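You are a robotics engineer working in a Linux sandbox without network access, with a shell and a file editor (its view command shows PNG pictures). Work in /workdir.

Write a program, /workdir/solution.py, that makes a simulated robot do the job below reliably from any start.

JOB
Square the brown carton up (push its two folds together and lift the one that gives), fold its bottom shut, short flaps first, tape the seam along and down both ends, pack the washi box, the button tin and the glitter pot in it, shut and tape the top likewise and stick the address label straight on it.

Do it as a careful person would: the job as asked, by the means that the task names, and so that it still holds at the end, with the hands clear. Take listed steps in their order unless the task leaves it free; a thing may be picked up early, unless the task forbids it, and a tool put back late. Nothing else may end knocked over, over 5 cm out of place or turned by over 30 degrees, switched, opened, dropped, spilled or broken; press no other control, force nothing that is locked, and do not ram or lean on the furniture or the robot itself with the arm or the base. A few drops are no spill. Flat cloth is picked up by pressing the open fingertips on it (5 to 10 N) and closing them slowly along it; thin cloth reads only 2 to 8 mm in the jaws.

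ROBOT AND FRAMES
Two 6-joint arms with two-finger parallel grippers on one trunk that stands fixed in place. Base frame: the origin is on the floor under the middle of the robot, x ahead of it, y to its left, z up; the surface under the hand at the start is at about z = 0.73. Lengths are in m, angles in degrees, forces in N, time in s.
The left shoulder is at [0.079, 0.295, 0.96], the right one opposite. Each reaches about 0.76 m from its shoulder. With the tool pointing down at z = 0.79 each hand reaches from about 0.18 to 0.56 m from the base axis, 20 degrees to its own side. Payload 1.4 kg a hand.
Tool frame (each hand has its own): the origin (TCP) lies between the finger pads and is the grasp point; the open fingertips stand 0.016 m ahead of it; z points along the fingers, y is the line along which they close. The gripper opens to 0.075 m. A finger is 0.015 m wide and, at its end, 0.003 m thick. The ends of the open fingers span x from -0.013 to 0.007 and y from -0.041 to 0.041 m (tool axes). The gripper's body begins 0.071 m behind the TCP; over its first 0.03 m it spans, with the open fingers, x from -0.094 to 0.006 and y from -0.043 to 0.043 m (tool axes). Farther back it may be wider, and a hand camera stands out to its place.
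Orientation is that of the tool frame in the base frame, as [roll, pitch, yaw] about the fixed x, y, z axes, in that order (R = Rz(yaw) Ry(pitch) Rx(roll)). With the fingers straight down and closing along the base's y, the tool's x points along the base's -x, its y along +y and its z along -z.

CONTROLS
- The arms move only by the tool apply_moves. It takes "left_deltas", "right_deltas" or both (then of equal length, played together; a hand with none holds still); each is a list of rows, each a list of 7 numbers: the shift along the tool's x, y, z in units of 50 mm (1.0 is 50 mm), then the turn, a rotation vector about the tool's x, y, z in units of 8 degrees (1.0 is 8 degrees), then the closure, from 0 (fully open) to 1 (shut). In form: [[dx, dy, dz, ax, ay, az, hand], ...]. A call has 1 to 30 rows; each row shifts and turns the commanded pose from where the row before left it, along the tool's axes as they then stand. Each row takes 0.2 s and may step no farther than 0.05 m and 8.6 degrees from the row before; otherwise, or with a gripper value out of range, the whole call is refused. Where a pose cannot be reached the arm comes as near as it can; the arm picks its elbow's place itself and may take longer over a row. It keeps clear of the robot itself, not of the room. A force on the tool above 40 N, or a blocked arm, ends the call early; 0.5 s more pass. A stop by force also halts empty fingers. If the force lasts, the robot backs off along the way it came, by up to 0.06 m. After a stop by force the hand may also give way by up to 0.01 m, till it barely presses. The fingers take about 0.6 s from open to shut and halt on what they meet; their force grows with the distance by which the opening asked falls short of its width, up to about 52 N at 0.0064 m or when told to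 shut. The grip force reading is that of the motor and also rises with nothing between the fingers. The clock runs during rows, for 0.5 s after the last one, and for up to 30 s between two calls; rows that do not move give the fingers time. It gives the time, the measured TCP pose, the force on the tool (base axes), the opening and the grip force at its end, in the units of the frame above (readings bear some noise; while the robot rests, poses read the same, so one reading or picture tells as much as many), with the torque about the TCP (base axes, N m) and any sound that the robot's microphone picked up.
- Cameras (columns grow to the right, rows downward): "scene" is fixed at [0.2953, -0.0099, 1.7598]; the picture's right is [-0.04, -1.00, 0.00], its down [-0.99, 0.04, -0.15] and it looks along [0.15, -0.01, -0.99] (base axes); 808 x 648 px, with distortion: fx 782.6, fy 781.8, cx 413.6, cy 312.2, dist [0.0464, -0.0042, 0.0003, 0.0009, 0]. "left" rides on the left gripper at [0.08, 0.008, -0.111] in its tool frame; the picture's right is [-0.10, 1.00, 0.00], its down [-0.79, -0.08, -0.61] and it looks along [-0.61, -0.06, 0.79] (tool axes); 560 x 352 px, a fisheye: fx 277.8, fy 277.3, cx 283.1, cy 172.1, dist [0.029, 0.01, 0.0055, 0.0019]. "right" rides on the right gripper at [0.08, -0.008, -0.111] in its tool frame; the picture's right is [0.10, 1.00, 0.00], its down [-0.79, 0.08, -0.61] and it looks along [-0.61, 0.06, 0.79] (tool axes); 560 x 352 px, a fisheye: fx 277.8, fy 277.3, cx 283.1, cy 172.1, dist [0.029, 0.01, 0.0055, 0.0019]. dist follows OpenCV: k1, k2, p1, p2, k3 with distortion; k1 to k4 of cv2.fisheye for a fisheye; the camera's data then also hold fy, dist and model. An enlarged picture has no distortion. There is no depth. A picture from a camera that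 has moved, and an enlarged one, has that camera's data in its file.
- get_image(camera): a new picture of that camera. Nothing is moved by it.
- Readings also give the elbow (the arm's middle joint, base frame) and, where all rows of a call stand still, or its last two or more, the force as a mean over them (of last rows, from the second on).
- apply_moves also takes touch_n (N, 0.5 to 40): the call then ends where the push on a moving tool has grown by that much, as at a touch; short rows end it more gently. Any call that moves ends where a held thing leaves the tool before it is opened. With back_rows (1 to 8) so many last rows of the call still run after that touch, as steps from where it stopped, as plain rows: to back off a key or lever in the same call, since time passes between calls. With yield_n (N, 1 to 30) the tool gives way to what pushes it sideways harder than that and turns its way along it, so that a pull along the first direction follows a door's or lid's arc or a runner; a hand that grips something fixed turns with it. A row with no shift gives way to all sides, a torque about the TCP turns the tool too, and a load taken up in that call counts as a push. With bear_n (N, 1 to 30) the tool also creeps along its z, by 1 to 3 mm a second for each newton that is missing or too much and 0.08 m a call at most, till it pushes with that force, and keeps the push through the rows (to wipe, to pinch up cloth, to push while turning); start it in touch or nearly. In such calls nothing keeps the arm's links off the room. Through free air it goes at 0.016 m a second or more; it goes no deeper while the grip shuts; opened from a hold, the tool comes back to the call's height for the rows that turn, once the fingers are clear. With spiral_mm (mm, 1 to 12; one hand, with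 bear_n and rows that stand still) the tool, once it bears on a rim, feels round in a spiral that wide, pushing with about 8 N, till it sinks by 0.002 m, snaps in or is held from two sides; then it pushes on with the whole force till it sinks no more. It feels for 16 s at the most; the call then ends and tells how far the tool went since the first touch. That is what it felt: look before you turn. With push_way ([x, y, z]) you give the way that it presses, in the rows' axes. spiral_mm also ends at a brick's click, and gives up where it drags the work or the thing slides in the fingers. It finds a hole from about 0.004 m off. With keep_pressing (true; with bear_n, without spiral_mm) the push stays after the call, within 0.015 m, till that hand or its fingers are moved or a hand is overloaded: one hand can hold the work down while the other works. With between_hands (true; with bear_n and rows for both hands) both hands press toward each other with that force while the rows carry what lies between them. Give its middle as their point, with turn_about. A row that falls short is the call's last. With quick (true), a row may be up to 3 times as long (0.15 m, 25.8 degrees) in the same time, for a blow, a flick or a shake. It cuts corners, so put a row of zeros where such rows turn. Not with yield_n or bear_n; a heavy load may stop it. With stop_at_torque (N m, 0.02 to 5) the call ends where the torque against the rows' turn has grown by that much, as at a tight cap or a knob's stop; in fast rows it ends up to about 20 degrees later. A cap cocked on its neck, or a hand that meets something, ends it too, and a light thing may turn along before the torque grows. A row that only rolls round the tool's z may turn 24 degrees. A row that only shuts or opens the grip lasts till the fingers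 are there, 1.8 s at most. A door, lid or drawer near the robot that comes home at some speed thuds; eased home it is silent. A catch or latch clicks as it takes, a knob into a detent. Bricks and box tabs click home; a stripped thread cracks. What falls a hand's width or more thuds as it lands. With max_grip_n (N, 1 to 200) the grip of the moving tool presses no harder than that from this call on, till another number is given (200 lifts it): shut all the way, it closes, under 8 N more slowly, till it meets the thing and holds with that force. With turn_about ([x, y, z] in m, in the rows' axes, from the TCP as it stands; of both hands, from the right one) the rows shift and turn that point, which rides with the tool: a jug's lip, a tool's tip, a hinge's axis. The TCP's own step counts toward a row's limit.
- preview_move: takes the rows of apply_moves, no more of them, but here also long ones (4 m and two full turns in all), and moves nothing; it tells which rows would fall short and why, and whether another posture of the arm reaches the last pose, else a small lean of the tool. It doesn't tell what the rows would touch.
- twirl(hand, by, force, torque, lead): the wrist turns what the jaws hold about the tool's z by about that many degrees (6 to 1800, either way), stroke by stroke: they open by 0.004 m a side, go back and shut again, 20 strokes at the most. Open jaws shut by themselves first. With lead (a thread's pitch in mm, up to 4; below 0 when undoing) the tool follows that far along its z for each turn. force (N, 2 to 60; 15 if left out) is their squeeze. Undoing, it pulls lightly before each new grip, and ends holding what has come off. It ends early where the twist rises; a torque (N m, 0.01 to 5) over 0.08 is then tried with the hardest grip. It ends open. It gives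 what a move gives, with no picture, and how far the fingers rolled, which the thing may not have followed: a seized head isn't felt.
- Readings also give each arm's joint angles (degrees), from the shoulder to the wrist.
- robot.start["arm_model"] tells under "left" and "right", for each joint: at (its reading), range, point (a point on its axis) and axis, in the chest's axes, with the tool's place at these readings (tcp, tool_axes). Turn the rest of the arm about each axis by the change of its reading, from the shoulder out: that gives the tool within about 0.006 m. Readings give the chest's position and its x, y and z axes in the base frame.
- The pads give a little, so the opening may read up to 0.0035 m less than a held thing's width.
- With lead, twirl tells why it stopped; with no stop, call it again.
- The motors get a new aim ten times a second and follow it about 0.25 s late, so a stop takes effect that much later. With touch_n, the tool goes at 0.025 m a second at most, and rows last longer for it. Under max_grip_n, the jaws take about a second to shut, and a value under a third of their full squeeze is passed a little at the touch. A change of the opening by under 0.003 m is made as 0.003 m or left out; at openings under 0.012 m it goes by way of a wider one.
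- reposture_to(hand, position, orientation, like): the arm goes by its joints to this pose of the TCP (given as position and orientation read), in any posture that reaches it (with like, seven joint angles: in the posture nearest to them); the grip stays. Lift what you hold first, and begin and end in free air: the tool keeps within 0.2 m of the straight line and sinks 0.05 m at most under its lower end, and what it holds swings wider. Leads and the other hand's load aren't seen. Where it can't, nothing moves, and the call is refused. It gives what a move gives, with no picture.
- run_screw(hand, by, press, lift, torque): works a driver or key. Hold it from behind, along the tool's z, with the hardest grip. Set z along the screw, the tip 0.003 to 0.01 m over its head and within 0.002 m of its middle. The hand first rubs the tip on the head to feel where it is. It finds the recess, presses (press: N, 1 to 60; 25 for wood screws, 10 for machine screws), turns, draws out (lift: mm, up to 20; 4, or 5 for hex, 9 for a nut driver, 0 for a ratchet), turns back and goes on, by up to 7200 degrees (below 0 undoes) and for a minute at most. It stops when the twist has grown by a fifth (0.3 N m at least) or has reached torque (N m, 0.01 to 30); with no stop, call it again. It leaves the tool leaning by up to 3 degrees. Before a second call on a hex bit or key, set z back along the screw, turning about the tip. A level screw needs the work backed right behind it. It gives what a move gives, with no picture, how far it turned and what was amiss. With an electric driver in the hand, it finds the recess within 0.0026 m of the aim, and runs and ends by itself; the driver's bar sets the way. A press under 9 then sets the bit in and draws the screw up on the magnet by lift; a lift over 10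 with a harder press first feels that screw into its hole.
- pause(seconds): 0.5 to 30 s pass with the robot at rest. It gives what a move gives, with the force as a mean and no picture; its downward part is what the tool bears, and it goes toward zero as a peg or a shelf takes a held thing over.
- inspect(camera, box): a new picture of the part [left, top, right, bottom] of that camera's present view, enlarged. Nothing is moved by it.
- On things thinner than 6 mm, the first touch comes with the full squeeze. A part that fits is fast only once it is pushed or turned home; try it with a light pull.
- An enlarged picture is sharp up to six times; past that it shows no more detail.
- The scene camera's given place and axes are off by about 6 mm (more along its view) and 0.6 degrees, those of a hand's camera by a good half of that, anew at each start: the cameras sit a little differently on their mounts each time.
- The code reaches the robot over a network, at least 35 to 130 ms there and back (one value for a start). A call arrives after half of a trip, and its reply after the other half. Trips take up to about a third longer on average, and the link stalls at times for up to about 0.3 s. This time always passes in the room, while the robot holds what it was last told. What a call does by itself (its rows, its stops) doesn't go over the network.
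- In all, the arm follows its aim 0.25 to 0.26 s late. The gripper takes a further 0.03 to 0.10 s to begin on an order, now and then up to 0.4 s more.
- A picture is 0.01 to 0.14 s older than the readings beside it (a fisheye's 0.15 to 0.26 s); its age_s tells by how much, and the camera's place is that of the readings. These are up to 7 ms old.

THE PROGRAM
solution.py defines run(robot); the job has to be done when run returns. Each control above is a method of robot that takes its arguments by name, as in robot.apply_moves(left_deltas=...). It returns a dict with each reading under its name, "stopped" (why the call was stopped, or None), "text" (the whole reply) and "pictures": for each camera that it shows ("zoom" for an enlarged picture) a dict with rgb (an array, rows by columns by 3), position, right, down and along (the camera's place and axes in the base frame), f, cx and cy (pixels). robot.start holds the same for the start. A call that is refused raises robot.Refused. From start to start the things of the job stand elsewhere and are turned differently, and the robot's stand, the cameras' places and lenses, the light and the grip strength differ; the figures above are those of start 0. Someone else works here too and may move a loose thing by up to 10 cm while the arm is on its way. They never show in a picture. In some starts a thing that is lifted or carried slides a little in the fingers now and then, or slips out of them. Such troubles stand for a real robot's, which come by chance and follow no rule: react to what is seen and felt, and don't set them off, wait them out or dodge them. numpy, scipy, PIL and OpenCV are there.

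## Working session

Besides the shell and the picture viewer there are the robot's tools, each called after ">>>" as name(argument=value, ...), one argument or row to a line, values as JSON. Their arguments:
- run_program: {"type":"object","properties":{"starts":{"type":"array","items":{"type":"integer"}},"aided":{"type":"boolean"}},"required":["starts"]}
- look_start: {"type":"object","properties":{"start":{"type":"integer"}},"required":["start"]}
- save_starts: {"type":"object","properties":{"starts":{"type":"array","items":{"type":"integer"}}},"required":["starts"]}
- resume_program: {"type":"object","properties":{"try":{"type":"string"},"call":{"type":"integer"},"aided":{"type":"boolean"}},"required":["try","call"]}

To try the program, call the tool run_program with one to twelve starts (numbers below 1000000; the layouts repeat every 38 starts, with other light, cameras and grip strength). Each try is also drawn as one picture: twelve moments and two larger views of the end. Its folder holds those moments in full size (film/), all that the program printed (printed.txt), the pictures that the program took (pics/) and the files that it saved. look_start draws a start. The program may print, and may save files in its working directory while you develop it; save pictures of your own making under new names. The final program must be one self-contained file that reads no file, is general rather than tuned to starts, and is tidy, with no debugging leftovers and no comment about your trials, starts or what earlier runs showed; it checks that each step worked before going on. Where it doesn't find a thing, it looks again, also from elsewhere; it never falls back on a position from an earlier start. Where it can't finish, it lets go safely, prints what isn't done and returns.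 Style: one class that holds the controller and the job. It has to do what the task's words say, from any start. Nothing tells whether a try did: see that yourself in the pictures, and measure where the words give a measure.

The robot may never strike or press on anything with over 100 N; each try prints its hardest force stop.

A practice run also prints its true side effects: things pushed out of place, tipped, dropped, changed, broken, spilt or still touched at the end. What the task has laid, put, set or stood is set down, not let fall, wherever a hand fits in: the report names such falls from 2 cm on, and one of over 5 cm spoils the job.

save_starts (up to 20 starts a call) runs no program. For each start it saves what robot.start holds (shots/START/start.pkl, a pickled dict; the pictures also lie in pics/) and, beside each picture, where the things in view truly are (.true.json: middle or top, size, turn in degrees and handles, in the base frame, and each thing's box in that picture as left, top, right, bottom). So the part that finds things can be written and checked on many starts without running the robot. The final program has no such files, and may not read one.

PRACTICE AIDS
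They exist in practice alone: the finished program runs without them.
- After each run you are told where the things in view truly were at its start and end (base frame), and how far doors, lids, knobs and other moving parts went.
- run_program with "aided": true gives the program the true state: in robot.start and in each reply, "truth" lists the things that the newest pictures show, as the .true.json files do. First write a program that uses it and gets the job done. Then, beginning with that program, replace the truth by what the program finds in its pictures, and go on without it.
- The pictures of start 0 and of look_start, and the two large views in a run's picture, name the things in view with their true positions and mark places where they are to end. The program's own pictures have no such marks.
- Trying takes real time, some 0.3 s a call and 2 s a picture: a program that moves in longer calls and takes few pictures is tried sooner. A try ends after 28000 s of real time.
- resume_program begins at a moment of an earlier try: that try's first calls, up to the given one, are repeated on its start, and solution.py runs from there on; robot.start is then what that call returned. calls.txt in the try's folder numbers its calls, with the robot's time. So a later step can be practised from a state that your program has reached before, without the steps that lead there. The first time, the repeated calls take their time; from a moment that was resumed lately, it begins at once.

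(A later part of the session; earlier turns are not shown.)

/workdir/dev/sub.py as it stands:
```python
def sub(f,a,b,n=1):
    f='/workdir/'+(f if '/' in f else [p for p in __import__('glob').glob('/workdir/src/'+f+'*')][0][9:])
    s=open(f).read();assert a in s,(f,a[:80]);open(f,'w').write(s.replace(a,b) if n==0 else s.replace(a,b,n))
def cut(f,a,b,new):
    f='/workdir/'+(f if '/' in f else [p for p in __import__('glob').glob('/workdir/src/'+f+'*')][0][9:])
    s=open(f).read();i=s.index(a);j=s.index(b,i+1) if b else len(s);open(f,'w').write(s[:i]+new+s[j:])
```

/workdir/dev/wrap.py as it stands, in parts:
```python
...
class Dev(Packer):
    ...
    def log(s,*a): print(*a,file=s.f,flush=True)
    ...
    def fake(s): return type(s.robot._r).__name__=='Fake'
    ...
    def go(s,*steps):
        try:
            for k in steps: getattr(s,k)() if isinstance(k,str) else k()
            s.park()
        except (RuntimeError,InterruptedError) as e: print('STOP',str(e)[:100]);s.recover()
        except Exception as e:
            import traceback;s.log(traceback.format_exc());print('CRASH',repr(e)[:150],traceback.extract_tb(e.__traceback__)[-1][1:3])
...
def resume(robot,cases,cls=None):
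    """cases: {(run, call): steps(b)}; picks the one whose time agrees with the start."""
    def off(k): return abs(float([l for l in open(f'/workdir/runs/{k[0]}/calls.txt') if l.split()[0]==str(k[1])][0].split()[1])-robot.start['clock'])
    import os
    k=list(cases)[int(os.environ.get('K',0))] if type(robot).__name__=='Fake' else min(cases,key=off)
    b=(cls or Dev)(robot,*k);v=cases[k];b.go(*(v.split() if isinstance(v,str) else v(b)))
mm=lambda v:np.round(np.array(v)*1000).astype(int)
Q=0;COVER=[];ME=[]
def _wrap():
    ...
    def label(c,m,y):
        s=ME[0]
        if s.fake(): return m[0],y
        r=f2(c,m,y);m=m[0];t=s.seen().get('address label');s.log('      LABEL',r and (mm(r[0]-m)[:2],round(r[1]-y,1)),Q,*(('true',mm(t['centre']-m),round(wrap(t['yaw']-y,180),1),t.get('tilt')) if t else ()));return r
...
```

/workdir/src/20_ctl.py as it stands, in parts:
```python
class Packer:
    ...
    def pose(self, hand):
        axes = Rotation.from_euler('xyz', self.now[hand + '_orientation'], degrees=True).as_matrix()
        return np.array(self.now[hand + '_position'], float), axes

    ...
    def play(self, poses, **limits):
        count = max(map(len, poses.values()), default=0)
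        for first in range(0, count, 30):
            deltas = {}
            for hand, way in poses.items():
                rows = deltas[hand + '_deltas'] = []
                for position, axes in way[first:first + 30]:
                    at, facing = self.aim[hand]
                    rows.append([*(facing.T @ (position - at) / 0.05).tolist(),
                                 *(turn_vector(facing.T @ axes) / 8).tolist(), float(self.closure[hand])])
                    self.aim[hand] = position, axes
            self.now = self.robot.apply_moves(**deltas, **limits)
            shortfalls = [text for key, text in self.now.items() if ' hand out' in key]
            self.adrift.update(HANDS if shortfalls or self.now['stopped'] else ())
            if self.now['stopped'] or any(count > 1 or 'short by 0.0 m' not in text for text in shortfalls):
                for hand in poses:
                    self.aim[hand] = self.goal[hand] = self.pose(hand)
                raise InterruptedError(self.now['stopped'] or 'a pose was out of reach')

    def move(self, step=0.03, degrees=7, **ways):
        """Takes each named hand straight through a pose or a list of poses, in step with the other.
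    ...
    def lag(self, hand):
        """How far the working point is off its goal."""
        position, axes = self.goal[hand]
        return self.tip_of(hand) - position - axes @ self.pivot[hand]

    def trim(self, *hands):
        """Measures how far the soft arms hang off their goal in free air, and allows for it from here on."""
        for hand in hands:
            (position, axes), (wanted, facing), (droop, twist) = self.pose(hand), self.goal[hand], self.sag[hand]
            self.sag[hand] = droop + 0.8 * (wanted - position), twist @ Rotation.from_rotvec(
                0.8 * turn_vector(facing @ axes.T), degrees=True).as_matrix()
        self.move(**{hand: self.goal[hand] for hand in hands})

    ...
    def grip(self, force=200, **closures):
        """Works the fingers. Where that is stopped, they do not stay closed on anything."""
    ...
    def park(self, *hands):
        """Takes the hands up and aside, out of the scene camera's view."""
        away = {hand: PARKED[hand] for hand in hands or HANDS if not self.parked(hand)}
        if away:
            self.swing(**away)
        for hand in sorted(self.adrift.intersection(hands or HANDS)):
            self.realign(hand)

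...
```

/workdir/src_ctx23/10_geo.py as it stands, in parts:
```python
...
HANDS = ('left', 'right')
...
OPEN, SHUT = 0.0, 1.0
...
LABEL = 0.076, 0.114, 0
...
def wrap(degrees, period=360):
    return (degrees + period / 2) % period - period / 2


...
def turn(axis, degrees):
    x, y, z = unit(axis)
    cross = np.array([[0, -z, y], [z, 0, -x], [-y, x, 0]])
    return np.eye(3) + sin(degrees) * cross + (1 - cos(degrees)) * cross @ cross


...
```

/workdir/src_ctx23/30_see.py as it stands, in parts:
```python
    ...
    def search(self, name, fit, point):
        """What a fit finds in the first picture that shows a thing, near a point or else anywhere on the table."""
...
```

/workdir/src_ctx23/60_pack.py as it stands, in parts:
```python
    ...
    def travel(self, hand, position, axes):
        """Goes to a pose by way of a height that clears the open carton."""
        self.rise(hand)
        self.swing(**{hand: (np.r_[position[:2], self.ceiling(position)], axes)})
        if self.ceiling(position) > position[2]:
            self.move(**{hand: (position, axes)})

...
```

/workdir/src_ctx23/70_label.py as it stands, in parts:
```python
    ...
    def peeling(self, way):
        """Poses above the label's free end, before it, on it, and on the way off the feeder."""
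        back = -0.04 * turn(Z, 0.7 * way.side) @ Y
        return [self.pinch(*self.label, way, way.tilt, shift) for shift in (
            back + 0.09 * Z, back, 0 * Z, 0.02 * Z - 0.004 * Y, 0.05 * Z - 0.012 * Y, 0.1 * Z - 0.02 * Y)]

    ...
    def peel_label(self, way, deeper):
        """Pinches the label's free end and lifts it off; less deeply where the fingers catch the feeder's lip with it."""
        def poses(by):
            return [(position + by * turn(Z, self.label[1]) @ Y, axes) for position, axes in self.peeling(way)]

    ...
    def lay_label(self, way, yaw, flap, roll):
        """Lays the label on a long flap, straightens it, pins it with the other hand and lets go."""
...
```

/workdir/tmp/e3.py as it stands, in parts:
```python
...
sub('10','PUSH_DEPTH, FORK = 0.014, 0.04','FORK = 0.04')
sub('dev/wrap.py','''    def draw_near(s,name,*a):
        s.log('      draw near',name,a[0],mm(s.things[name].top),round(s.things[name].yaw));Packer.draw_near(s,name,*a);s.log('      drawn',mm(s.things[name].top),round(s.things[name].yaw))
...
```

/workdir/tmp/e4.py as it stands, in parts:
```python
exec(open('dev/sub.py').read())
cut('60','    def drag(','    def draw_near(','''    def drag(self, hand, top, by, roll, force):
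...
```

>>> resume_program(
  try="152_start253",
  call=690,
  aided=true,
)

```text
start 253: the program ran to its end; ended at 2116 s after 427 calls; force stops 0; side effects: none; picture: runs/154_start253/film.png
truly, at the start (base frame, m): brown carton middle [0.53, -0.116, 0.732], turned -98.0 degrees; washi box middle [0.419, 0.287, 0.75], turned -134.0 degrees; brown carton inside top [0.489, -0.11, 0.813], turned -98.0 degrees; button tin middle [0.513, 0.266, 0.752], turned -121.0 degrees; glitter pot middle [0.454, 0.198, 0.761], turned -131.0 degrees; address label middle [0.572, 0.155, 0.811], turned -131.0 degrees; brown carton front bottom flap middle [0.442, -0.104, 0.732], turned to 0.0 degrees (shut 90.0, open 0.0); brown carton left bottom flap middle [0.45, -0.075, 0.738], turned to 0.0 degrees (shut 90.0, open 0.0); brown carton back bottom flap middle [0.421, -0.262, 0.741], turned to 0.0 degrees (shut 90.0, open 0.0); brown carton left wall middle [0.535, -0.086, 0.738], turned to 2.0 degrees (shut 90.0, open 0.0); brown carton back wall middle [0.509, -0.275, 0.741], turned to 178.0 degrees (shut 90.0, open 0.0); card mat middle [0.517, 0.203, 0.733], turned -131.0 degrees; label feeder middle [0.591, 0.138, 0.773], turned -131.0 degrees; brown carton left top flap middle [0.619, -0.098, 0.738], turned to 0.0 degrees (shut 90.0, open 0.0); brown carton front top flap middle [0.618, -0.128, 0.732], turned to 0.0 degrees (shut 90.0, open 0.0); brown carton back top flap middle [0.597, -0.287, 0.741], turned to 0.0 degrees (shut 90.0, open 0.0)
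truly, at the end (base frame, m): brown carton middle [0.526, -0.096, 0.78], turned -58.0 degrees; washi box middle [0.45, -0.111, 0.751], turned -60.0 degrees; brown carton inside top [0.457, -0.139, 0.738], turned -58.0 degrees; button tin middle [0.51, -0.169, 0.753], turned 174.0 degrees; glitter pot middle [0.408, -0.16, 0.754], turned 129.0 degrees; address label middle [0.608, 0.132, 0.811], turned -132.0 degrees; card mat middle [0.554, 0.18, 0.733], turned -132.0 degrees; brown carton left wall middle [0.399, -0.046, 0.78], turned to 88.1 degrees (shut 90.0, open 0.0)
truly, parts that move: brown carton front bottom flap turns from 90 (shut) to 0 (open) degrees: 0 at the start, -1.5 to 90.6 on the way, 90 at the end; brown carton left bottom flap turns from 90 (shut) to 0 (open) degrees: 0 at the start, 0 to 168.6 on the way, 89.7 at the end; brown carton back bottom flap turns from 90 (shut) to 0 (open) degrees: 0 at the start, -22.4 to 90.5 on the way, 90 at the end; brown carton left wall turns from 90 (shut) to 0 (open) degrees: 2 at the start, 2 to 135 on the way, 88.1 at the end; brown carton back wall turns from 90 (shut) to 0 (open) degrees: 178 at the start, 45 to 178 on the way, 91.9 at the end; brown carton left top flap turns from 90 (shut) to 0 (open) degrees: 0 at the start, -1.3 to 135.6 on the way, 89.8 at the end; brown carton front top flap turns from 90 (shut) to 0 (open) degrees: 0 at the start, -7.1 to 90.3 on the way, 90 at the end; brown carton back top flap turns from 90 (shut) to 0 (open) degrees: 0 at the start, -14 to 90.3 on the way, 90.1 at the end
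STOP sticking the label on did not work
```

```bash
cd /workdir; dev/sm 154_start253 | grep -v "^ gun" | cut -c1-120 | head -70; cat src/70_label.py
```

```text
 carton T [460 -151] 12 90 [88 90 52 54] err [-4 -7] -0.9
 held [0 -2] -0.0 err [-4 -10] -1.0
 carton T [458 -156] 10 90 [88 90 52 54] err [-4 -8] -0.5
 taped False [] 12
 carton T [458 -156] 10 90 [88 90 52 54] err [-4 -8] -0.8
 held [0 -2] -0.1 err [-3 -10] -0.9
 carton T [459 -156] 10 90 [90 90 90 88] err [-4 -7] -0.7
 taped True [1.0, 1.0, 1.0] 12
 carton T [455 -155] -45 90 [90 90 82 90] err [0 -7] -0.4
 carton T [460 -156] 49 90 [90 90 90 86] err [1 -11] 0.6
 carton T [467 -151] 16 90 [90 90 90 90] err [-3 -11] -1.1
 carton T [467 -151] 16 90 [86 90 90 90] err [-4 -11] -1.2
 held [15 -16] -1.2 err [-1 -11] -1.7
 carton T [481 -164] 15 90 [90 90 90 90] err [-1 -12] 0.4
 taped True [1.0, 1.0, 1.0] 12
 label [572 148] -131 0.69 err [0 -7 0] 0.1
 label plan left 0 0 20 -1 [458 -150] [215. 1. 70.]
 carton T [457 -151] 32 90 [90 90 90 90] err [-2 -12] -1.0
 label [572 148] -131 0.69 err [0 -7 0] 0.2
902 1597 peel_labe:gr l [549 173 838] e [9 -2 27] [0 -7 -1] F [1 0 0] o 23 m 15 left hand out of reach, approached as fa
 LABEL None 0.0 true [149 324 -24] 16.0 0
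 carton T [457 -151] 32 90 [90 90 90 90] err [-2 -13] -0.9
 LABEL None 0.64 true [88 286 -24] 15.9 0
 LABEL None 0.87 true [88 286 -24] 15.9 0
 LABEL None 0.88 true [88 286 -24] 15.9 0
 LABEL None 0.0 true [88 286 -24] 15.9 0
 label [575 146] -131 0.69 err [0 -8 0] 0.9
 label plan left 0 0 20 -1 [458 -150] [212. 1. 70.]
 label [575 146] -131 0.69 err [0 -8 0] 0.9
958 1730 peel_labe:gr l [558 167 838] e [8 -1 27] [0 -7 -1] F [-2 1 3] o 23 m 15 left hand out of reach, approached as f
 LABEL None 0.0 true [158 319 -24] 15.9 0
 carton T [456 -150] 32 90 [90 90 90 84] err [-2 -12] -1.2
 LABEL None 0.66 true [97 280 -24] 16.2 0
 LABEL None 0.75 true [97 280 -24] 16.2 0
 LABEL None 0.61 true [97 280 -24] 16.2 0
 LABEL None 0.0 true [97 280 -24] 16.2 0
 label [584 141] -131 0.69 err [0 -8 0] 0.6
 label plan left 0 0 20 -1 [458 -150] [212. 1. 70.]
 label [584 141] -131 0.69 err [0 -8 0] 0.8
1014 1862 peel_labe:gr l [575 158 838] e [10 1 27] [1 -7 -1] F [-1 1 2] o 23 m 16 left hand out of reach, approached as 
 LABEL None 0.0 true [173 307 -24] 16.2 0
 carton T [456 -150] 32 90 [90 90 90 86] err [-2 -11] -1.2
 LABEL None -0.99 true [112 269 -24] 16.2 0
 LABEL None 0.76 true [112 269 -24] 16.2 0
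 LABEL None 0.72 true [112 269 -24] 16.2 0
 LABEL None 0.0 true [112 269 -24] 16.2 0
 label [599 130] -131 0.69 err [0 -8 0] 0.5
 label plan left 0 0 20 -1 [458 -150] [212. 1. 70.]
 label [599 130] -132 0.69 err [0 -8 0] 0.4
1070 1995 peel_labe:gr l [583 150 838] e [9 -2 27] [0 -7 -1] F [-1 0 0] o 23 m 16 left hand out of reach, approached as 
 LABEL None 0.0 true [182 301 -24] 16.2 0
 carton T [457 -150] 32 90 [90 90 90 84] err [-2 -12] -1.1
 LABEL None -1.0 true [121 263 -24] 16.1 0
 LABEL None 0.71 true [121 263 -24] 16.1 0
 LABEL None 0.84 true [121 263 -24] 16.1 0
 LABEL None 0.0 true [121 263 -24] 16.1 0
 recover

    # The label

    def pinch(self, middle, yaw, way, tilt, shift):
        """The pose that holds a label by its free end, which points toward yaw - 90, shifted in the label's axes."""
        frame = turn(Z, yaw)
        axes = frame @ turn(X, -tilt) @ turn(Y, -way.slope * np.sign(way.side)) @ turn(Z, way.side) @ axes_from(Y, way.flip * X)
        return tip(middle + frame @ (shift + [0.018 * sin(way.side), -0.041 - 0.007 * abs(sin(way.side)), 0]), axes)

    def peeling(self, way):
        """Poses above the label's free end, before it, on it, and on the way off the feeder."""
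        back = -0.04 * turn(Z, 0.7 * way.side) @ Y
        return [self.pinch(*self.label, way, way.tilt, shift) for shift in (
            back + 0.09 * Z, back, 0 * Z, 0.02 * Z - 0.004 * Y, 0.05 * Z - 0.012 * Y, 0.1 * Z - 0.02 * Y)]

    def laying(self, middle, yaw, way):
        """Poses that lower the drooping label till its far half lies flat."""
        way = way._replace(slope=6 * (abs(way.side) > 45))
        return [self.pinch(middle, yaw, way, tilt, back * Y + up * Z) for back, up, tilt in (
            (0.02, 0.11, 15), (0.018, 0.06, 15), (0.012, 0.04, 20), (0.005, 0.022, 28), (0, 0.009, 33))]

    def plan_laying(self, way, place):
        """Cost, yaw and side of the seam of the best way to lay the label on the carton at a place, and the pinning hand's roll."""
        other, choices = HANDS[way.hand == 'left'], [(np.inf,)]
        for yaw, flap in product(self.yaw + np.arange(0, 360, 10), (np.sign(way.side),) if abs(way.side) > 25 else (1, -1)):
            middle = np.r_[place[:2], UPRIGHT] + flap * LABEL_OFFSET * turn(Z, yaw) @ X
            poses = self.laying(middle, yaw, way)
            reach = min(margin(way.hand, *pose) for pose in poses[::2])
            if reach > 9 and SIDE[way.hand] * poses[-1][1][1, 2] < -0.3 and clearance(*poses[-1], self.others('carton')) > 0.02:
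                room, roll = max((gap(poses[-1], pressing(other, middle + 0.035 * turn(Z, yaw) @ Y, roll)), roll) for roll in (-70, 0, 70))
                if room > 0.01:
                    choices.append((abs(wrap(yaw - self.yaw, 180)) / 10 - min(reach, 25) / 2, yaw, flap, roll))
        return min(choices)

    def plan_label(self):
        """The way in which to pinch the label, the carton's place meanwhile, and how to lay the label there."""
        takes = []
        for way in map(Pinch._make, product(HANDS, range(-100, 101, 10), (0, 8, 16), range(0, 71, 10), (1, -1))):
            if abs(way.side) < 25 or way.flip == np.sign(way.side):
                reach = min(margin(way.hand, *pose) for pose in self.peeling(way)[1:4])
                if reach > 3:
                    steep = np.interp(way.tilt, [0, 18, 50, 70], [18, 0, 32, 120])
                    takes.append((0.4 * abs(way.side) + steep + 2 * way.slope - 2 * min(reach, 12), way))
        for (_, way), y in product(sorted(takes), (self.place[1], -0.25, -0.32, -0.38)):
            place = np.array([self.place[0], y, TABLE])
            blocks = Block(place + WALL * Z, 0, (0.3, 0.3, WALL)), self.things['leaflet'], self.things['wall']
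            if min(clearance(*pose, blocks) for pose in self.peeling(way)[1:3]) > 0.015:
                cost, *laying = self.plan_laying(way, place)
                if laying:
                    return way, place, laying
        raise RuntimeError('the label is out of reach')

    def peel_label(self, way, deeper):
        """Pinches the label's free end and lifts it off; less deeply where the fingers catch the feeder's lip with it."""
        def poses(by):
            return [(position + by * turn(Z, self.label[1]) @ Y, axes) for position, axes in self.peeling(way)]

        hand = way.hand
        self.closure[hand] = 0.47
        self.travel(hand, *poses(0)[0])
        self.move(0.02, **{hand: poses(0)[1]})
        self.trim(hand)
        self.trim(hand)
        for by in deeper - 0.005 * np.arange(7):
            self.move(0.008, **{hand: poses(by)[2]})
            self.grip(**{hand: SHUT})
            if self.now[hand + '_opening'] < 0.0012:
                return self.move(0.008, **{hand: poses(by)[3:]})
            self.grip(**{hand: 0.7})
        raise InterruptedError('the fingers did not get the label alone')

    def lay_label(self, way, yaw, flap, roll):
        """Lays the label on a long flap, straightens it, pins it with the other hand and lets go."""
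        hand, other, yaw = way.hand, HANDS[way.hand == 'left'], yaw + wrap(self.yaw - yaw, 180)
        frame = turn(Z, yaw)
        middle = self.middle + 0.004 * Z + flap * LABEL_OFFSET * frame @ X
        poses = self.laying(middle, yaw, way)
        self.travel(hand, *poses[0])
        self.move(0.015, **{hand: poses[1]})
        self.trim(hand)
        self.move(0.008, **{hand: poses[2:]})
        for _ in range(3):
            seen, turned = fit_label(self.look(middle, 0.3), [middle], yaw) or (middle, yaw)
            if abs(turned - yaw) < 2 and np.linalg.norm(seen - middle) < 0.006:
                break
            position, axes = self.goal[hand]
            back = turn(Z, yaw - turned)
            self.move(0.008, 3, **{hand: (middle + back @ (position - seen), back @ axes)})
        self.pin_label(other, middle, frame, roll)
        self.grip(**{hand: 0.85})
        self.shift(0.008, **{hand: frame @ turn(Z, way.side / 2) @ [0, -0.04, 0.012]})
        self.shift(**{hand: frame @ turn(Z, way.side) @ [0, -0.03, 0.08]})
        self.park(hand)
        self.press_label(other, middle, frame, roll)

    def pin_label(self, hand, middle, frame, roll):
        position, axes = pressing(hand, middle + 0.035 * frame @ Y, roll)
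        self.closure[hand] = SHUT
        self.travel(hand, position + 0.04 * Z, axes)
        self.trim(hand)
        self.move(0.008, **{hand: [(position, axes), (position, axes, -12 * Z)]})

    def press_label(self, hand, middle, frame, roll):
        """Dabs the label down all over, from its pinned end on."""
        self.lift(0.014, hand)
        dabs = []
        for row, along in enumerate(np.linspace(0.046, -0.046, 6)):
            for across in np.array([-0.024, 0, 0.024]) * (-1) ** row:
                position, axes = pressing(hand, middle + frame @ [across, along, 0], roll)
                dabs += [(position + up * Z, axes, -force * Z) for up, force in ((0.014, 0), (0, 12), (0, 12), (0.014, 0))]
        self.move(0.012, **{hand: dabs})
        self.label_pressed = True
        self.lift(0.08, hand)

    def find_laid_label(self):
        """The middle and yaw of the label on the carton, or None."""
        self.find_carton()
        for camera in self.views(self.middle):
            seen = fit_label(camera, [self.at(flap * LABEL_OFFSET, 0, 0.004) for flap in (1, -1)], self.yaw)
            if seen:
                return seen
        return None

    def stick_label(self):
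        def attempt():
            if self.laid_label:
                middle, yaw = self.laid_label
                hand = HANDS[int(middle[1] < 0)]
                self.pin_label(hand, middle, turn(Z, yaw), 0)
                return self.press_label(hand, middle, turn(Z, yaw), 0)
            self.find_label()
            way, place, (yaw, *laying) = self.plan_label()
            for spot in (self.place, place):
                self.arrange(spot, wrap(yaw - self.yaw, 180))
            self.find_label()
            self.peel_label(way, next(depths))
            return self.lay_label(way, yaw, *laying)

        def stuck():
            self.laid_label = self.find_laid_label()
            self.label_pressed &= bool(self.laid_label)
            return self.label_pressed

        depths = iter((-0.001, 0.008, 0.016, 0.008))
        self.insist('sticking the label on', attempt, stuck)
        if abs(self.laid_label[1] - self.yaw) > 8:
            print('The label lies askew.')
```

```bash
cd /workdir; dev/lg2 154_start253 893 904 420; grep -h "peel_labe" runs/152_start2{44,45,46}/log.txt | sed 's/\[ */[/g; s/  */ /g' | grep -B1 -A1 ":gr" | cut -c1-100
```

```text
893 1585 park:sw l [283 285 1039] e [3 -3 -1] [-1 -1 1] F [-1 -1 -2] o 0 m 25 
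893 1585 park:sw r [10 -602 1041] e [3 -7 1] [-1 -1 0] F [-1 -2 2] o 0 m 32 
894 inspect scene [226, 109, 777, 577]
carton T [457 -151] 32 90 [90 90 90 90] err [-2 -12] -1.0
895 inspect scene [0, 0, 610, 519]
label [572 148] -131 0.69 err [0 -7 0] 0.2
896 1590 travel:sw l [507 204 891] e [-4 3 -10] [-1 3 2] F [1 0 2] o 40 m 14 
897 1591 peel_labe:mo l [506 201 804] e [-5 0 -7] [0 2 1] F [-1 1 3] o 40 m 14 
898 1592 peel_labe:tr l [512 201 812] e [2 1 1] [0 0 0] F [0 -1 0] o 40 m 13 
899 1593 peel_labe:tr l [512 201 813] e [1 0 2] [0 -1 0] F [0 -1 -2] o 40 m 13 
900 1594 peel_labe:mo l [544 175 822] e [4 0 11] [0 -3 -1] F [-7 3 5] o 40 m 15 
901 1596 peel_labe:gr l [549 173 836] e [9 -2 25] [0 -6 -1] F [-2 1 6] o 6 m 15 
902 1597 peel_labe:gr l [549 173 838] e [9 -2 27] [0 -7 -1] F [1 0 0] o 23 m 15 left hand out of reach, approached as far as the arm can:row 1 (row 1: the arm can't take that pose from this posture; short by 0.0 m and 5.0 degre
903 1598 peel_labe:mo l [543 176 828] e [7 -2 17] [0 -9 -1] F [2 -1 5] o 23 m 15 
904 1599 peel_labe:gr l [544 174 836] e [8 -4 25] [-1 -10 -1] F [2 -1 6] o 5 m 15 
848 1575 peel_labe:mo l [499 177 818] e [1 0 7] [-1 -2 1] F [-2 1 3] o 40 m 18 
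849 1576 peel_labe:gr l [501 176 823] e [3 0 12] [-1 -3 1] F [-2 -1 4] o 0 m 18 
850 1579 peel_labe:mo l [480 175 915] e [2 -4 4] [0 -1 0] F [-1 1 -4] o 0 m 32 
--
832 1446 peel_labe:mo l [466 179 814] e [0 0 3] [0 0 1] F [-3 1 3] o 40 m 33 
833 1447 peel_labe:gr l [468 178 819] e [2 0 8] [1 -1 1] F [-1 -1 4] o 0 m 33 
834 1450 peel_labe:mo l [451 167 913] e [3 -4 2] [0 -1 0] F [1 1 -3] o 0 m 31 
--
706 1318 peel_labe:mo l [531 165 811] e [0 -1 0] [-1 0 -1] F [-4 1 3] o 40 m 30 
707 1319 peel_labe:gr l [534 162 826] e [2 -4 15] [-3 -2 -2] F [0 1 7] o 0 m 30 
708 1323 peel_labe:mo l [527 186 908] e [2 1 -3] [0 0 0] F [1 -1 -4] o 0 m 28 
```

```bash
cd /workdir; dev/lg2 154_start253 905 932 100 | grep -v "^wall" | cut -c1-90; dev/lg2 154_start253 956 975 100 | grep ":gr"| cut -c1-90
```

```text
905 1600 peel_labe:gr l [543 175 829] e [6 -3 18] [0 -9 -2] F [0 1 3] o 23 m 15 
906 1600 peel_labe:mo l [540 178 829] e [7 -4 18] [0 -9 -2] F [2 -2 2] o 23 m 14 
907 1601 peel_labe:gr l [540 176 837] e [8 -5 26] [-1 -11 -2] F [4 -3 2] o 4 m 14 
908 1602 peel_labe:gr l [538 177 828] e [6 -5 17] [0 -9 -2] F [-1 0 5] o 23 m 14 
909 1603 peel_labe:mo l [532 182 822] e [3 -3 11] [0 -8 -2] F [1 0 -1] o 23 m 14 
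910 1604 peel_labe:gr l [531 182 818] e [2 -3 7] [0 -7 -2] F [0 0 1] o 0 m 14 
911 1607 peel_labe:mo l [510 198 916] e [-3 0 5] [0 -7 -1] F [3 -1 -4] o 0 m 13 
912 1610 travel:sw l [401 -152 934] e [-14 0 -11] [0 -6 -1] F [-2 2 2] o 0 m 27 
913 1611 lay_label:mo l [403 -149 877] e [-11 1 -18] [1 -5 -1] F [-2 3 3] o 0 m 27 
914 1612 lay_label:tr l [413 -151 902] e [-1 0 7] [-2 -3 0] F [-1 0 -4] o 0 m 31 
915 1614 lay_label:mo l [410 -145 864] e [6 -10 20] [-5 -4 -1] F [-2 -1 2] o 0 m 29 
916 inspect scene [382, 251, 662, 490]
LABEL None 0.0 true [149 324 -24] 16.0 0
917 1619 travel:sw r [442 -205 884] e [-3 -6 -1] [-1 0 1] F [-2 0 1] o 0 m 36 
918 1619 travel:mo r [442 -203 875] e [-2 -3 0] [-1 0 1] F [-1 0 2] o 0 m 38 
919 1620 pin_label:tr r [444 -202 874] e [-1 -2 -1] [0 0 0] F [-3 0 1] o 0 m 38 
920 1622 pin_label:mo r [440 -203 831] e [-5 -3 -4] [0 1 0] F [0 -1 16] o 0 m 46 
921 1623 lay_label:gr l [412 -147 868] e [7 -12 24] [-5 -5 -1] F [-1 1 4] o 11 m 29 
922 1625 lay_label:sh l [389 -110 869] e [6 -9 13] [-3 -4 -1] F [2 -5 0] o 11 m 29 
923 1626 lay_label:sh l [368 -81 940] e [0 -6 4] [-2 -3 0] F [2 -3 -2] o 11 m 29 
924 1630 park:sw l [268 290 1016] e [-11 2 -24] [1 -6 -2] F [0 0 -2] o 11 m 25 
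925 reposture_to clock: 1630.8 left_position: [0.2756, 0.2886, 1.0548] left_orientation: [
926 1632 press_lab:li r [445 -200 843] e [0 -1 -6] [0 0 0] F [0 0 -2] o 0 m 44 
927 1638 press_lab:mo r [420 -208 845] e [-3 -90 -4] [0 0 -13] F [5 0 -1] o 0 m 46 
928 1645 press_lab:mo r [444 -170 830] e [21 -52 -19] [-1 1 -8] F [0 0 16] o 0 m 44 
929 1651 press_lab:mo r [399 -177 837] e [-23 -59 -12] [-1 1 -7] F [0 0 -3] o 0 m 48 
930 1658 press_lab:mo r [408 -148 845] e [-14 -30 -4] [-1 1 -3] F [4 1 -1] o 0 m 45 
931 1665 press_lab:mo r [397 -136 831] e [-26 -18 -18] [-1 1 -1] F [1 -1 17] o 0 m 48 
932 1668 press_lab:mo r [423 -118 844] e [1 0 -5] [0 0 0] F [2 0 -2] o 0 m 43 
957 1728 peel_labe:gr l [557 166 836] e [8 -2 25] [0 -7 -1] F [-2 2 6] o 6 m 15 
958 1730 peel_labe:gr l [558 167 838] e [8 -1 27] [0 -7 -1] F [-2 1 3] o 23 m 15 left hand
960 1731 peel_labe:gr l [553 169 837] e [7 -3 26] [-2 -11 -1] F [-1 0 3] o 5 m 15 
961 1732 peel_labe:gr l [551 168 829] e [5 -3 18] [0 -10 -1] F [1 0 2] o 23 m 15 
963 1734 peel_labe:gr l [549 170 837] e [7 -4 26] [-1 -11 -1] F [0 -2 5] o 4 m 15 
964 1735 peel_labe:gr l [547 170 829] e [5 -4 18] [0 -10 -1] F [1 1 3] o 23 m 15 
966 1737 peel_labe:gr l [542 174 821] e [3 -3 10] [1 -8 -1] F [0 -1 3] o 0 m 15 
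```

```bash
cd /workdir; cat > tmp/lb.py <<'E'
import glob,re,collections
for f in sorted(glob.glob('runs/1[2-5]*/log.txt')):
    out=[];cur=None
    for l in open(f):
        l=re.sub(r'\s+',' ',l).replace('[ ','[')
        if l.startswith(' label plan'): cur=[''.join(x[0] if x[0] in 'lr' else ' '+x for x in l.split()[2:7])];out.append(cur)
        if cur is not None and 'peel_labe:gr' in l:
            o=int(re.search(r' o (\d+)',l)[1]);e=re.findall(r'\[([^\]]*)\]',l)[1].split()[2]
            if o<15: cur.append(f'{pe}>{e}/{o}')
            if 'out of reach' in l: cur.append('OUT')
        if 'peel_labe:mo' in l: pe=re.findall(r'\[([^\]]*)\]',l)[1].split()[2]
        if cur is not None and l.startswith(' LABEL'): cur.append('-' if 'None' in l else '+');cur=None
    if out: print(f.split('/')[1][-3:],' | '.join(' '.join(c) for c in out),end=' ;; ')
E
python3 tmp/lb.py; echo; grep -h "short by 0.0 m" runs/1[3-5]*/log.txt | sed 's/\[ */[/g; s/  */ /g' | sed -E 's/^[0-9]+ [0-9]+ ([a-z_:]+) . \[[^]]*\] e (\[[^]]*\] \[[^]]*\]).* o ([0-9]+).*short by 0.0 m and ([0-9.]+).*/\1 \2 o\3 \4/' | head -30
```

```text
162 l -30 0 20 -1 -2>8/0 + ;; 172 l 0 0 20 1 0>2/0 - ;; 173 l 50 0 30 1 -4>11/0 + ;; 174 l 0 0 20 -1 10>14/0 + ;; 176 r -60 0 20 -1 2>17/0 + ;; 178 l 40 0 20 1 3>7/0 + ;; 179 l 70 0 40 1 -2>14/0 + ;; 180 r -70 0 20 -1 1>19/0 + ;; 181 l 0 0 20 1 1>11/0 + ;; 182 l 60 16 50 1 -5>17/1 -1>0/0 - | l 70 16 50 1 -2>18/0 + ;; 183 l 0 0 20 1 -1>8/0 + ;; 184 l 20 0 20 1 2>1/0 ;; 185 l 60 16 50 1 -3>16/0 ;; 186 r -80 0 20 -1 -4>8/0 ;; 188 l 10 0 20 -1 5>13/0 ;; 190 l 0 0 20 -1 2>10/0 ;; 191 r -40 0 20 -1 -1>9/0 ;; 192 l 0 0 20 -1 7>11/0 ;; 193 l 40 0 50 1 -3>22/0 ;; 185 l 50 8 50 1 -4>16/0 + ;; 189 l 0 0 20 -1 -3>-2/0 + ;; 197 r 0 0 20 -1 6>11/0 + ;; 198 l 0 0 20 -1 8>4/0 + ;; 199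 l 0 0 20 -1 9>6/0 + ;; 200 l -30 0 20 -1 -2>9/0 + ;; 175 l 60 8 50 1 2>27/0 + ;; 186 r -80 0 20 -1 -3>9/0 + ;; 193 l 40 0 50 1 -1>7/0 - | l 40 0 50 1 -3>14/0 + ;; 201 r -20 0 20 -1 2>12/0 + ;; 202 l 0 0 20 1 3>2/0 - | l 0 0 20 1 4>4/0 + ;; 203 l 0 0 20 -1 3>6/0 + ;; 204 l 0 0 20 -1 5>9/0 + ;; 218 r -70 0 20 -1 2>19/0 + ;; 225 r -90 8 20 -1 -1>15/0 + ;; 230 l 0 0 20 -1 6>10/0 + ;; 231 l 40 0 50 1 -2>21/0 + ;; 233 l 0 0 20 -1 -1>13/0 + ;; 234 r -10 0 20 -1 11>15/0 + ;; 235 r 0 0 20 -1 8>11/0 + ;; 236 l 0 0 20 -1 9>6/0 + ;; 238 l -30 0 20 -1 -1>10/0 + ;; 239 r -20 0 20 -1 1>11/0 + ;; 240 l 0 0 20 1 3>3/0 - | l 0 0 20 1 3>3/0 + ;; 241 l 0 0 20 -1 5>4/0 + ;; 244 l 10 0 20 -1 7>12/0 + ;; 245 l 0 0 20 -1 3>8/0 + ;; 246 l 10 0 20 1 0>15/0 + ;; 247 l 0 0 20 1 2>10/0 + ;; 248 l 0 0 20 1 1>2/0 + ;; 249 l 50 0 30 1 -2>13/0 + ;; 250 l 0 0 20 -1 9>11/0 + ;; 252 r -60 0 20 -1 5>16/0 + ;; 253 l 0 0 20 -1 12>25/6 OUT 17>25/5 18>26/4 18>10/0 - | l 0 0 20 -1 10>25/6 OUT 17>26/5 19>26/4 19>8/0 - | l 0 0 20 -1 10>25/6 OUT 18>26/5 19>27/4 19>9/0 - | l 0 0 20 -1 11>26/6 OUT 18>26/5 18>27/4 19>10/0 - ;; 253 l 0 0 20 -1 11>25/6 OUT 17>25/5 18>26/4 11>7/0 - | l 0 0 20 -1 10>25/6 OUT 17>26/5 18>26/4 18>10/0 - | l 0 0 20 -1 10>25/6 OUT 18>26/5 18>26/4 18>8/0 - | l 0 0 20 -1 11>26/6 OUT 18>26/5 19>27/4 15>8/0 - ;; 
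set_down:gr [1 12 11] [4 0 -1] o64 3.0
lay_label:gr [0 4 12] [1 -3 2] o11 3.0
 50 73 grip_gun:gr r [595 -569 786] e [0 3 1] [1 0 0] F [6 -5 -1] o 75 m 15 right hand out of reach, approached as far as the arm can:row 1 (row 1: the arm can't take that pose from this posture; short by 0.0 m and 4.0 degre
peel_labe:gr [9 -1 25] [0 -6 -1] o23 5.0
peel_labe:gr [8 -2 27] [0 -7 -1] o23 5.0
lay_label:gr [14 -15 25] [-5 -6 -1] o11 7.0
peel_labe:gr [9 0 27] [0 -7 0] o23 6.0
peel_labe:gr [9 -1 28] [0 -7 -1] o23 5.0
lay_label:gr [15 -14 25] [-5 -6 -1] o11 6.0
peel_labe:gr [9 -2 27] [0 -7 -1] o23 5.0
peel_labe:gr [8 -1 27] [0 -7 -1] o23 6.0
peel_labe:gr [10 1 27] [1 -7 -1] o23 6.0
peel_labe:gr [9 -2 27] [0 -7 -1] o23 5.0
```

```bash
cd /workdir; cat > tmp/e.py <<'E'
exec(open('dev/sub.py').read())
cut('70','    def peel_label(','    def lay_label(','''    def peel_label(self, way, deeper, higher):
        """Pinches the label's free end and lifts it off; less deeply where the fingers catch the feeder's lip with it."""
        hand, (over, before, *poses) = way.hand, self.peeling(way)
        self.closure[hand] = 0.47
        self.travel(hand, *over)
        self.move(0.02, **{hand: before})
        self.trim(hand)
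        self.trim(hand)
        for by in deeper - 0.005 * np.arange(7):
            pinched, *off = [(position + turn(Z, self.label[1]) @ [0, by, higher], axes) for position, axes in poses]
            self.move(0.008, **{hand: pinched})
            self.grip(**{hand: SHUT})
            if self.now[hand + '_opening'] < 0.0012:
                return self.move(0.008, **{hand: off})
            higher += self.lag(hand)[2]
            self.grip(**{hand: 0.7})
        raise InterruptedError('the fingers did not get the label alone')

''')
sub('70','self.peel_label(way, next(depths))','self.peel_label(way, *next(offsets))')
sub('70','depths = iter((-0.001, 0.008, 0.016, 0.008))','offsets = iter(((-0.001, 0), (0.008, 0), (0.016, 0.01), (0.004, 0.018)))')
sub('20','''            shortfalls = [text for key, text in self.now.items() if ' hand out' in key]
            self.adrift.update(HANDS if shortfalls or self.now['stopped'] else ())
            if self.now['stopped'] or any(count > 1 or 'short by 0.0 m' not in text for text in shortfalls):
                for hand in poses:
                    self.aim[hand] = self.goal[hand] = self.pose(hand)
                raise InterruptedError(self.now['stopped'] or 'a pose was out of reach')
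''','''            shortfalls = {key.split()[0]: text for key, text in self.now.items() if ' hand out' in key}
            self.adrift.update(HANDS if shortfalls or self.now['stopped'] else ())
            if self.now['stopped'] or any(count > 1 or 'short by 0.0 m' not in text for text in shortfalls.values()):
                for hand in poses:
                    self.aim[hand] = self.goal[hand] = self.pose(hand)
                raise InterruptedError(self.now['stopped'] or 'a pose was out of reach')
            for hand in shortfalls.keys() & poses.keys():
                self.aim[hand] = self.aim[hand][0], self.pose(hand)[1]
''')
E
cat dev/sub.py; python3 tmp/e.py; dev/mk2.sh <<'E'
def run(robot): resume(robot,{('154_start253',893):'stick_label'})
E
grep -n "def lay_label" src/70_label.py
```

```text
def sub(f,a,b,n=1):
    f='/workdir/'+(f if '/' in f else [p for p in __import__('glob').glob('/workdir/src/'+f+'*')][0][9:])
    s=open(f).read();assert a in s,(f,a[:80]);open(f,'w').write(s.replace(a,b) if n==0 else s.replace(a,b,n))
def cut(f,a,b,new):
    f='/workdir/'+(f if '/' in f else [p for p in __import__('glob').glob('/workdir/src/'+f+'*')][0][9:])
    s=open(f).read();i=s.index(a);j=s.index(b,i+1) if b else len(s);open(f,'w').write(s[:i]+new+s[j:])
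label left 0 0 20 -1 [ 458 -150] [215.   1.  70.]
dry ok 48 calls 96 s
71:    def lay_label(self, way, yaw, flap, roll):
```

>>> resume_program(
  try="154_start253",
  call=893,
  aided=true,
)

```text
start 253: the program ran to its end; ended at 2185 s after 237 calls; force stops 1, the hardest at 40 N; side effects: none; picture: runs/155_start253/film.png
truly, at the start (base frame, m): brown carton middle [0.53, -0.116, 0.732], turned -98.0 degrees; washi box middle [0.419, 0.287, 0.75], turned -134.0 degrees; brown carton inside top [0.489, -0.11, 0.813], turned -98.0 degrees; button tin middle [0.513, 0.266, 0.752], turned -121.0 degrees; glitter pot middle [0.454, 0.198, 0.761], turned -131.0 degrees; address label middle [0.572, 0.155, 0.811], turned -131.0 degrees; brown carton front bottom flap middle [0.442, -0.104, 0.732], turned to 0.0 degrees (shut 90.0, open 0.0); brown carton left bottom flap middle [0.45, -0.075, 0.738], turned to 0.0 degrees (shut 90.0, open 0.0); brown carton back bottom flap middle [0.421, -0.262, 0.741], turned to 0.0 degrees (shut 90.0, open 0.0); brown carton left wall middle [0.535, -0.086, 0.738], turned to 2.0 degrees (shut 90.0, open 0.0); brown carton back wall middle [0.509, -0.275, 0.741], turned to 178.0 degrees (shut 90.0, open 0.0); card mat middle [0.517, 0.203, 0.733], turned -131.0 degrees; label feeder middle [0.591, 0.138, 0.773], turned -131.0 degrees; brown carton left top flap middle [0.619, -0.098, 0.738], turned to 0.0 degrees (shut 90.0, open 0.0); brown carton front top flap middle [0.618, -0.128, 0.732], turned to 0.0 degrees (shut 90.0, open 0.0); brown carton back top flap middle [0.597, -0.287, 0.741], turned to 0.0 degrees (shut 90.0, open 0.0)
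truly, at the end (base frame, m): brown carton middle [0.513, -0.068, 0.78], turned -59.0 degrees; address label middle [0.59, 0.152, 0.811], turned -136.0 degrees; card mat middle [0.539, 0.204, 0.733], turned -136.0 degrees; brown carton left wall middle [0.387, -0.017, 0.78], turned to 88.1 degrees (shut 90.0, open 0.0); brown carton left top flap middle [0.409, -0.051, 0.824], turned to 89.7 degrees (shut 90.0, open 0.0); label feeder middle [0.608, 0.133, 0.773], turned -136.0 degrees
truly, parts that move: brown carton front bottom flap turns from 90 (shut) to 0 (open) degrees: 0 at the start, 0 to 90 on the way, 90 at the end; brown carton left bottom flap turns from 90 (shut) to 0 (open) degrees: 0 at the start, 0 to 89.8 on the way, 89.7 at the end; brown carton back bottom flap turns from 90 (shut) to 0 (open) degrees: 0 at the start, 0 to 90.1 on the way, 90 at the end; brown carton left wall turns from 90 (shut) to 0 (open) degrees: 2 at the start, 2 to 88.1 on the way, 88.1 at the end; brown carton back wall turns from 90 (shut) to 0 (open) degrees: 178 at the start, 91.9 to 178 on the way, 91.9 at the end; brown carton left top flap turns from 90 (shut) to 0 (open) degrees: 0 at the start, 0 to 90.1 on the way, 89.7 at the end; brown carton front top flap turns from 90 (shut) to 0 (open) degrees: 0 at the start, 0 to 89.6 on the way, 89.2 at the end; brown carton back top flap turns from 90 (shut) to 0 (open) degrees: 0 at the start, 0 to 90.3 on the way, 90 at the end
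STOP sticking the label on did not work
```

```bash
cd /workdir; grep -h "peel_labe\|LABEL\|trouble" runs/155_start253/log.txt | sed 's/\[ */[/g; s/  */ /g' | grep -v ":tr\|LABEL" | cut -c1-110; ls runs/155_start253/film | tr '\n' ' '
```

```text
922 1647 peel_labe:mo l [545 175 860] e [35 -26 49] [-6 -14 -2] F [-7 5 13] o 39 m 14 
925 1651 peel_labe:mo l [564 167 849] e [25 -8 38] [-1 -9 -1] F [-10 7 24] o 38 m 13 
926 1652 peel_labe:gr l [563 170 832] e [24 -5 21] [0 -6 0] F [-2 3 16] o 0 m 13 
927 1655 peel_labe:mo l [502 204 847] e [-22 15 -64] [0 14 2] F [3 -1 -2] o 0 m 11 
977 1788 peel_labe:mo l [552 177 860] e [35 -24 49] [-6 -14 -2] F [-6 3 11] o 39 m 13 
980 1791 peel_labe:mo l [577 161 850] e [24 -8 39] [-1 -8 -1] F [-9 7 24] o 38 m 14 
981 1792 peel_labe:gr l [575 164 833] e [22 -4 22] [-1 -5 1] F [0 3 15] o 0 m 14 
982 1796 peel_labe:mo l [517 195 850] e [-20 13 -61] [0 14 3] F [1 -1 -4] o 0 m 12 
1032 1928 peel_labe:mo l [560 174 860] e [36 -27 49] [-6 -13 -2] F [-5 4 11] o 39 m 11 
1035 1932 peel_labe:mo l [588 160 853] e [23 -2 32] [-1 -7 0] F [-5 5 19] o 39 m 12 
1036 1933 peel_labe:gr l [585 164 834] e [20 1 13] [0 -3 1] F [0 3 12] o 0 m 12 
1037 1936 peel_labe:mo l [528 193 862] e [-22 17 -59] [0 13 3] F [3 -1 -2] o 0 m 10 
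1087 2068 peel_labe:mo l [563 174 860] e [35 -28 49] [-6 -14 -3] F [-7 6 13] o 39 m 10 
1090 2072 peel_labe:mo l [579 168 852] e [19 -4 23] [-1 -6 -1] F [-5 4 20] o 39 m 11 
1091 2073 peel_labe:gr l [576 172 834] e [16 1 5] [0 -2 1] F [1 0 12] o 0 m 11 
1092 2076 peel_labe:mo l [522 205 868] e [-23 20 -61] [0 14 3] F [3 -1 -2] o 0 m 8 
00_1234s.png 01_1299s.png 02_1369s.png 03_1442s.png 04_1518s.png 05_1603s.png 06_1693s.png 07_1782s.png 08_1881s.png 09_1980s.png 10_2084s.png 11_2185s.png 
```

```bash
cd /workdir; dev/lg2 155_start253 894 924 130 | grep -v "^wall"| cut -c1-130 | grep -v "slide:[tm]"
```

```text
894 inspect scene [0, 0, 610, 519]
label [572 148] -131 0.69 err [0 -7 0] 0.2
label plan left 0 0 20 -1 [458 -150] [215. 1. 70.]
895 1591 slide:sw l [455 -34 899] e [13 -10 26] [-5 -6 -1] F [-5 2 1] o 0 m 65 
895 1591 slide:sw r [505 -313 908] e [-15 -6 43] [2 -6 1] F [-5 3 0] o 0 m 38 
901 1603 park:sw l [292 293 1018] e [12 5 -22] [-6 -7 0] F [1 -2 2] o 0 m 25 
901 1603 park:sw r [-15 -622 1007] e [-23 -26 -33] [3 -7 1] F [-1 -2 1] o 0 m 32 
902 inspect scene [226, 109, 777, 577]
903 inspect scene [215, 0, 748, 453]
carton T [598 -129] -68 90 [90 90 90 90] err [2 -9] 0.1
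904 1610 slide:sw l [567 -37 914] e [14 -14 41] [-5 -6 -1] F [-6 3 1] o 0 m 59 
904 1610 slide:sw r [624 -242 923] e [-18 -3 59] [2 -6 1] F [-9 2 -1] o 0 m 6 
910 1624 park:sw l [293 293 1020] e [14 4 -20] [-7 -7 0] F [1 -1 2] o 0 m 25 
910 1624 park:sw r [-8 -626 1006] e [-16 -31 -34] [2 -7 1] F [0 -1 -2] o 0 m 32 
911 inspect scene [226, 109, 777, 577]
carton T [473 -167] 49 90 [90 90 86 88] err [1 -11] 0.3
912 1629 slide:sw l [373 -87 902] e [12 -13 26] [-6 -6 -2] F [-2 3 0] o 0 m 28 
912 1629 slide:sw r [569 -268 919] e [-17 -4 51] [2 -6 1] F [-5 2 1] o 0 m 43 
918 1641 park:sw l [294 293 1020] e [15 5 -20] [-7 -7 0] F [1 -1 1] o 0 m 25 
918 1641 park:sw r [-11 -623 1008] e [-18 -28 -32] [2 -7 1] F [-1 -3 2] o 0 m 32 
919 inspect scene [226, 109, 777, 577]
carton T [467 -154] 36 90 [90 90 90 88] err [-2 -11] -0.6
920 inspect scene [0, 0, 610, 519]
label [571 148] -131 0.69 err [-1 -7 0] 0.4
921 1646 travel:sw l [529 190 906] e [19 -11 5] [-7 -3 0] F [-1 0 3] o 40 m 14 
922 1647 peel_labe:mo l [545 175 860] e [35 -26 49] [-6 -14 -2] F [-7 5 13] o 39 m 14 
923 1648 peel_labe:tr l [540 182 854] e [30 -19 43] [-2 -12 -2] F [5 -5 10] o 39 m 10 
924 1649 peel_labe:tr l [538 184 849] e [28 -16 38] [-1 -11 -4] F [4 -7 17] o 38 m 9 
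```

```bash
cd /workdir; python3 - <<'E'
exec(open('dev/sub.py').read())
sub('dev/wrap.py',"v=cases[k];b.go(","v=cases[k]\n    if all(map(b.parked,HANDS)) and not b.fake(): b.adrift=set(HANDS);b.park()\n    b.go(")
E
cat > tmp/gd.py <<'E'
import glob,re
for f in sorted(glob.glob('runs/1[2-5]*/log.txt')):
    L=[re.sub(r'\s+',' ',l).replace('[ ','[') for l in open(f)]
    for i,l in enumerate(L):
        if 'held thing' in l and l.split()[0].isdigit() and ' r [' in l and not re.search('take:|put_in|set_down|travel',l):
            seq=[];k=i
            for m in L[i+1:i+400]:
                if m.startswith(' gun') and 'None' not in m: g=re.search(r'gun (.*?) (\[.*?\]) (-?\d+)',m);g=f'{g[1][-4:]}{g[2]}{g[3]}'
                for key,n in(('take_gun:sh','T'),('turn_gun_:sw','O'),(' drag ','D'),(' trouble moving','!')):
                    if key in m and 'g' in dir(): seq.append(g+n)
                if 'hold_down' in m or 'slide:' in m: break
            print(f.split('/')[1][:3]+'/'+f.split('/')[1][9:],l.split()[0],l.split()[2],' '.join(seq)[:200])
E
python3 tmp/gd.py
```

```text
131/172 304 skim:mo 
131/177 252 skim:mo 
131/178 877 skim:mo flat[395 -663]25!
131/179 470 rise:li 
131/182 590 skim:mo 
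136/197 366 rise:li 
138/201 201 skim:mo 
138/203 471 rise:li 
138/213 238 skim:mo 
146/237 398 tape_half:mo roll[764 -579]138D roll[771 -560]147D roll[770 -526]158D roll[772 -526]158D roll[763 -511]163D roll[763 -511]163D roll[764 -510]163D roll[765 -509]163D roll[755 -499]166D roll[752 -502]166D
152/242 289 roll_up_e:tr roll[594 -673]111D flat[639 -658]102D flat[514 -595]101T
152/242 832 tape_half:mo 
152/250 206 skim:mo flat[466 -658]47D flat[383 -607]48T
152/250 805 skim:mo flat[405 -650]23! flat[433 -505]-8T
152/253 684 skim:mo 
```

```bash
cd /workdir; sed -i "s/if 'hold_down' in m or 'slide:' in m: break/if 'hold_down' in m or ('held thing' in m and m.split()[0].isdigit()): break/; s/L\[i+1:i+400\]/L[i+1:i+1500]/; s/'take:|put_in|set_down|travel'/'take:|put_in|set_down|travel|rise'/; s/1\[2-5\]\*/1[0-5]*/" tmp/gd.py; python3 tmp/gd.py | cut -c1-190
```

```text
105/100 175 tape_half:mo pped[438 -705]112! pped[439 -703]113! pped[439 -704]113! pped[437 -705]112! pped[438 -705]112! pped[437 -704]113! pped[438 -705]112! pped[438 -705]112! pped[438 -705
105/80 874 recover:sw flat[449 -608]85T
106/143 363 skim:mo flat[338 -656]34T
108/120 125 recover:li 
108/120 205 recover:li 
112/159 194 take_gun:sh 
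112/159 195 recover:li 
131/172 304 skim:mo flat[418 -610]70T
131/177 252 skim:mo 
131/178 877 skim:mo flat[395 -663]25!
131/182 590 skim:mo flat[393 -609]62T
138/201 201 skim:mo 
138/213 238 skim:mo flat[646 -652]92D flat[474 -604]95T
146/237 398 tape_half:mo roll[764 -579]138D roll[771 -560]147D roll[770 -526]158D roll[772 -526]158D roll[763 -511]163D roll[763 -511]163D roll[764 -510]163D roll[765 -509]163D roll[755 -499
152/242 289 roll_up_e:tr roll[594 -673]111D flat[639 -658]102D flat[514 -595]101T
152/242 832 tape_half:mo roll[569 -726]105D flat[628 -713]100D flat[505 -607]97D flat[503 -602]98D flat[502 -600]98D flat[502 -605]97D flat[505 -599]98D flat[504 -599]98D flat[502 -598]98D f
152/250 206 skim:mo flat[466 -658]47D flat[383 -607]48T
152/250 805 skim:mo flat[405 -650]23! flat[433 -505]-8T
152/253 684 skim:mo 
```

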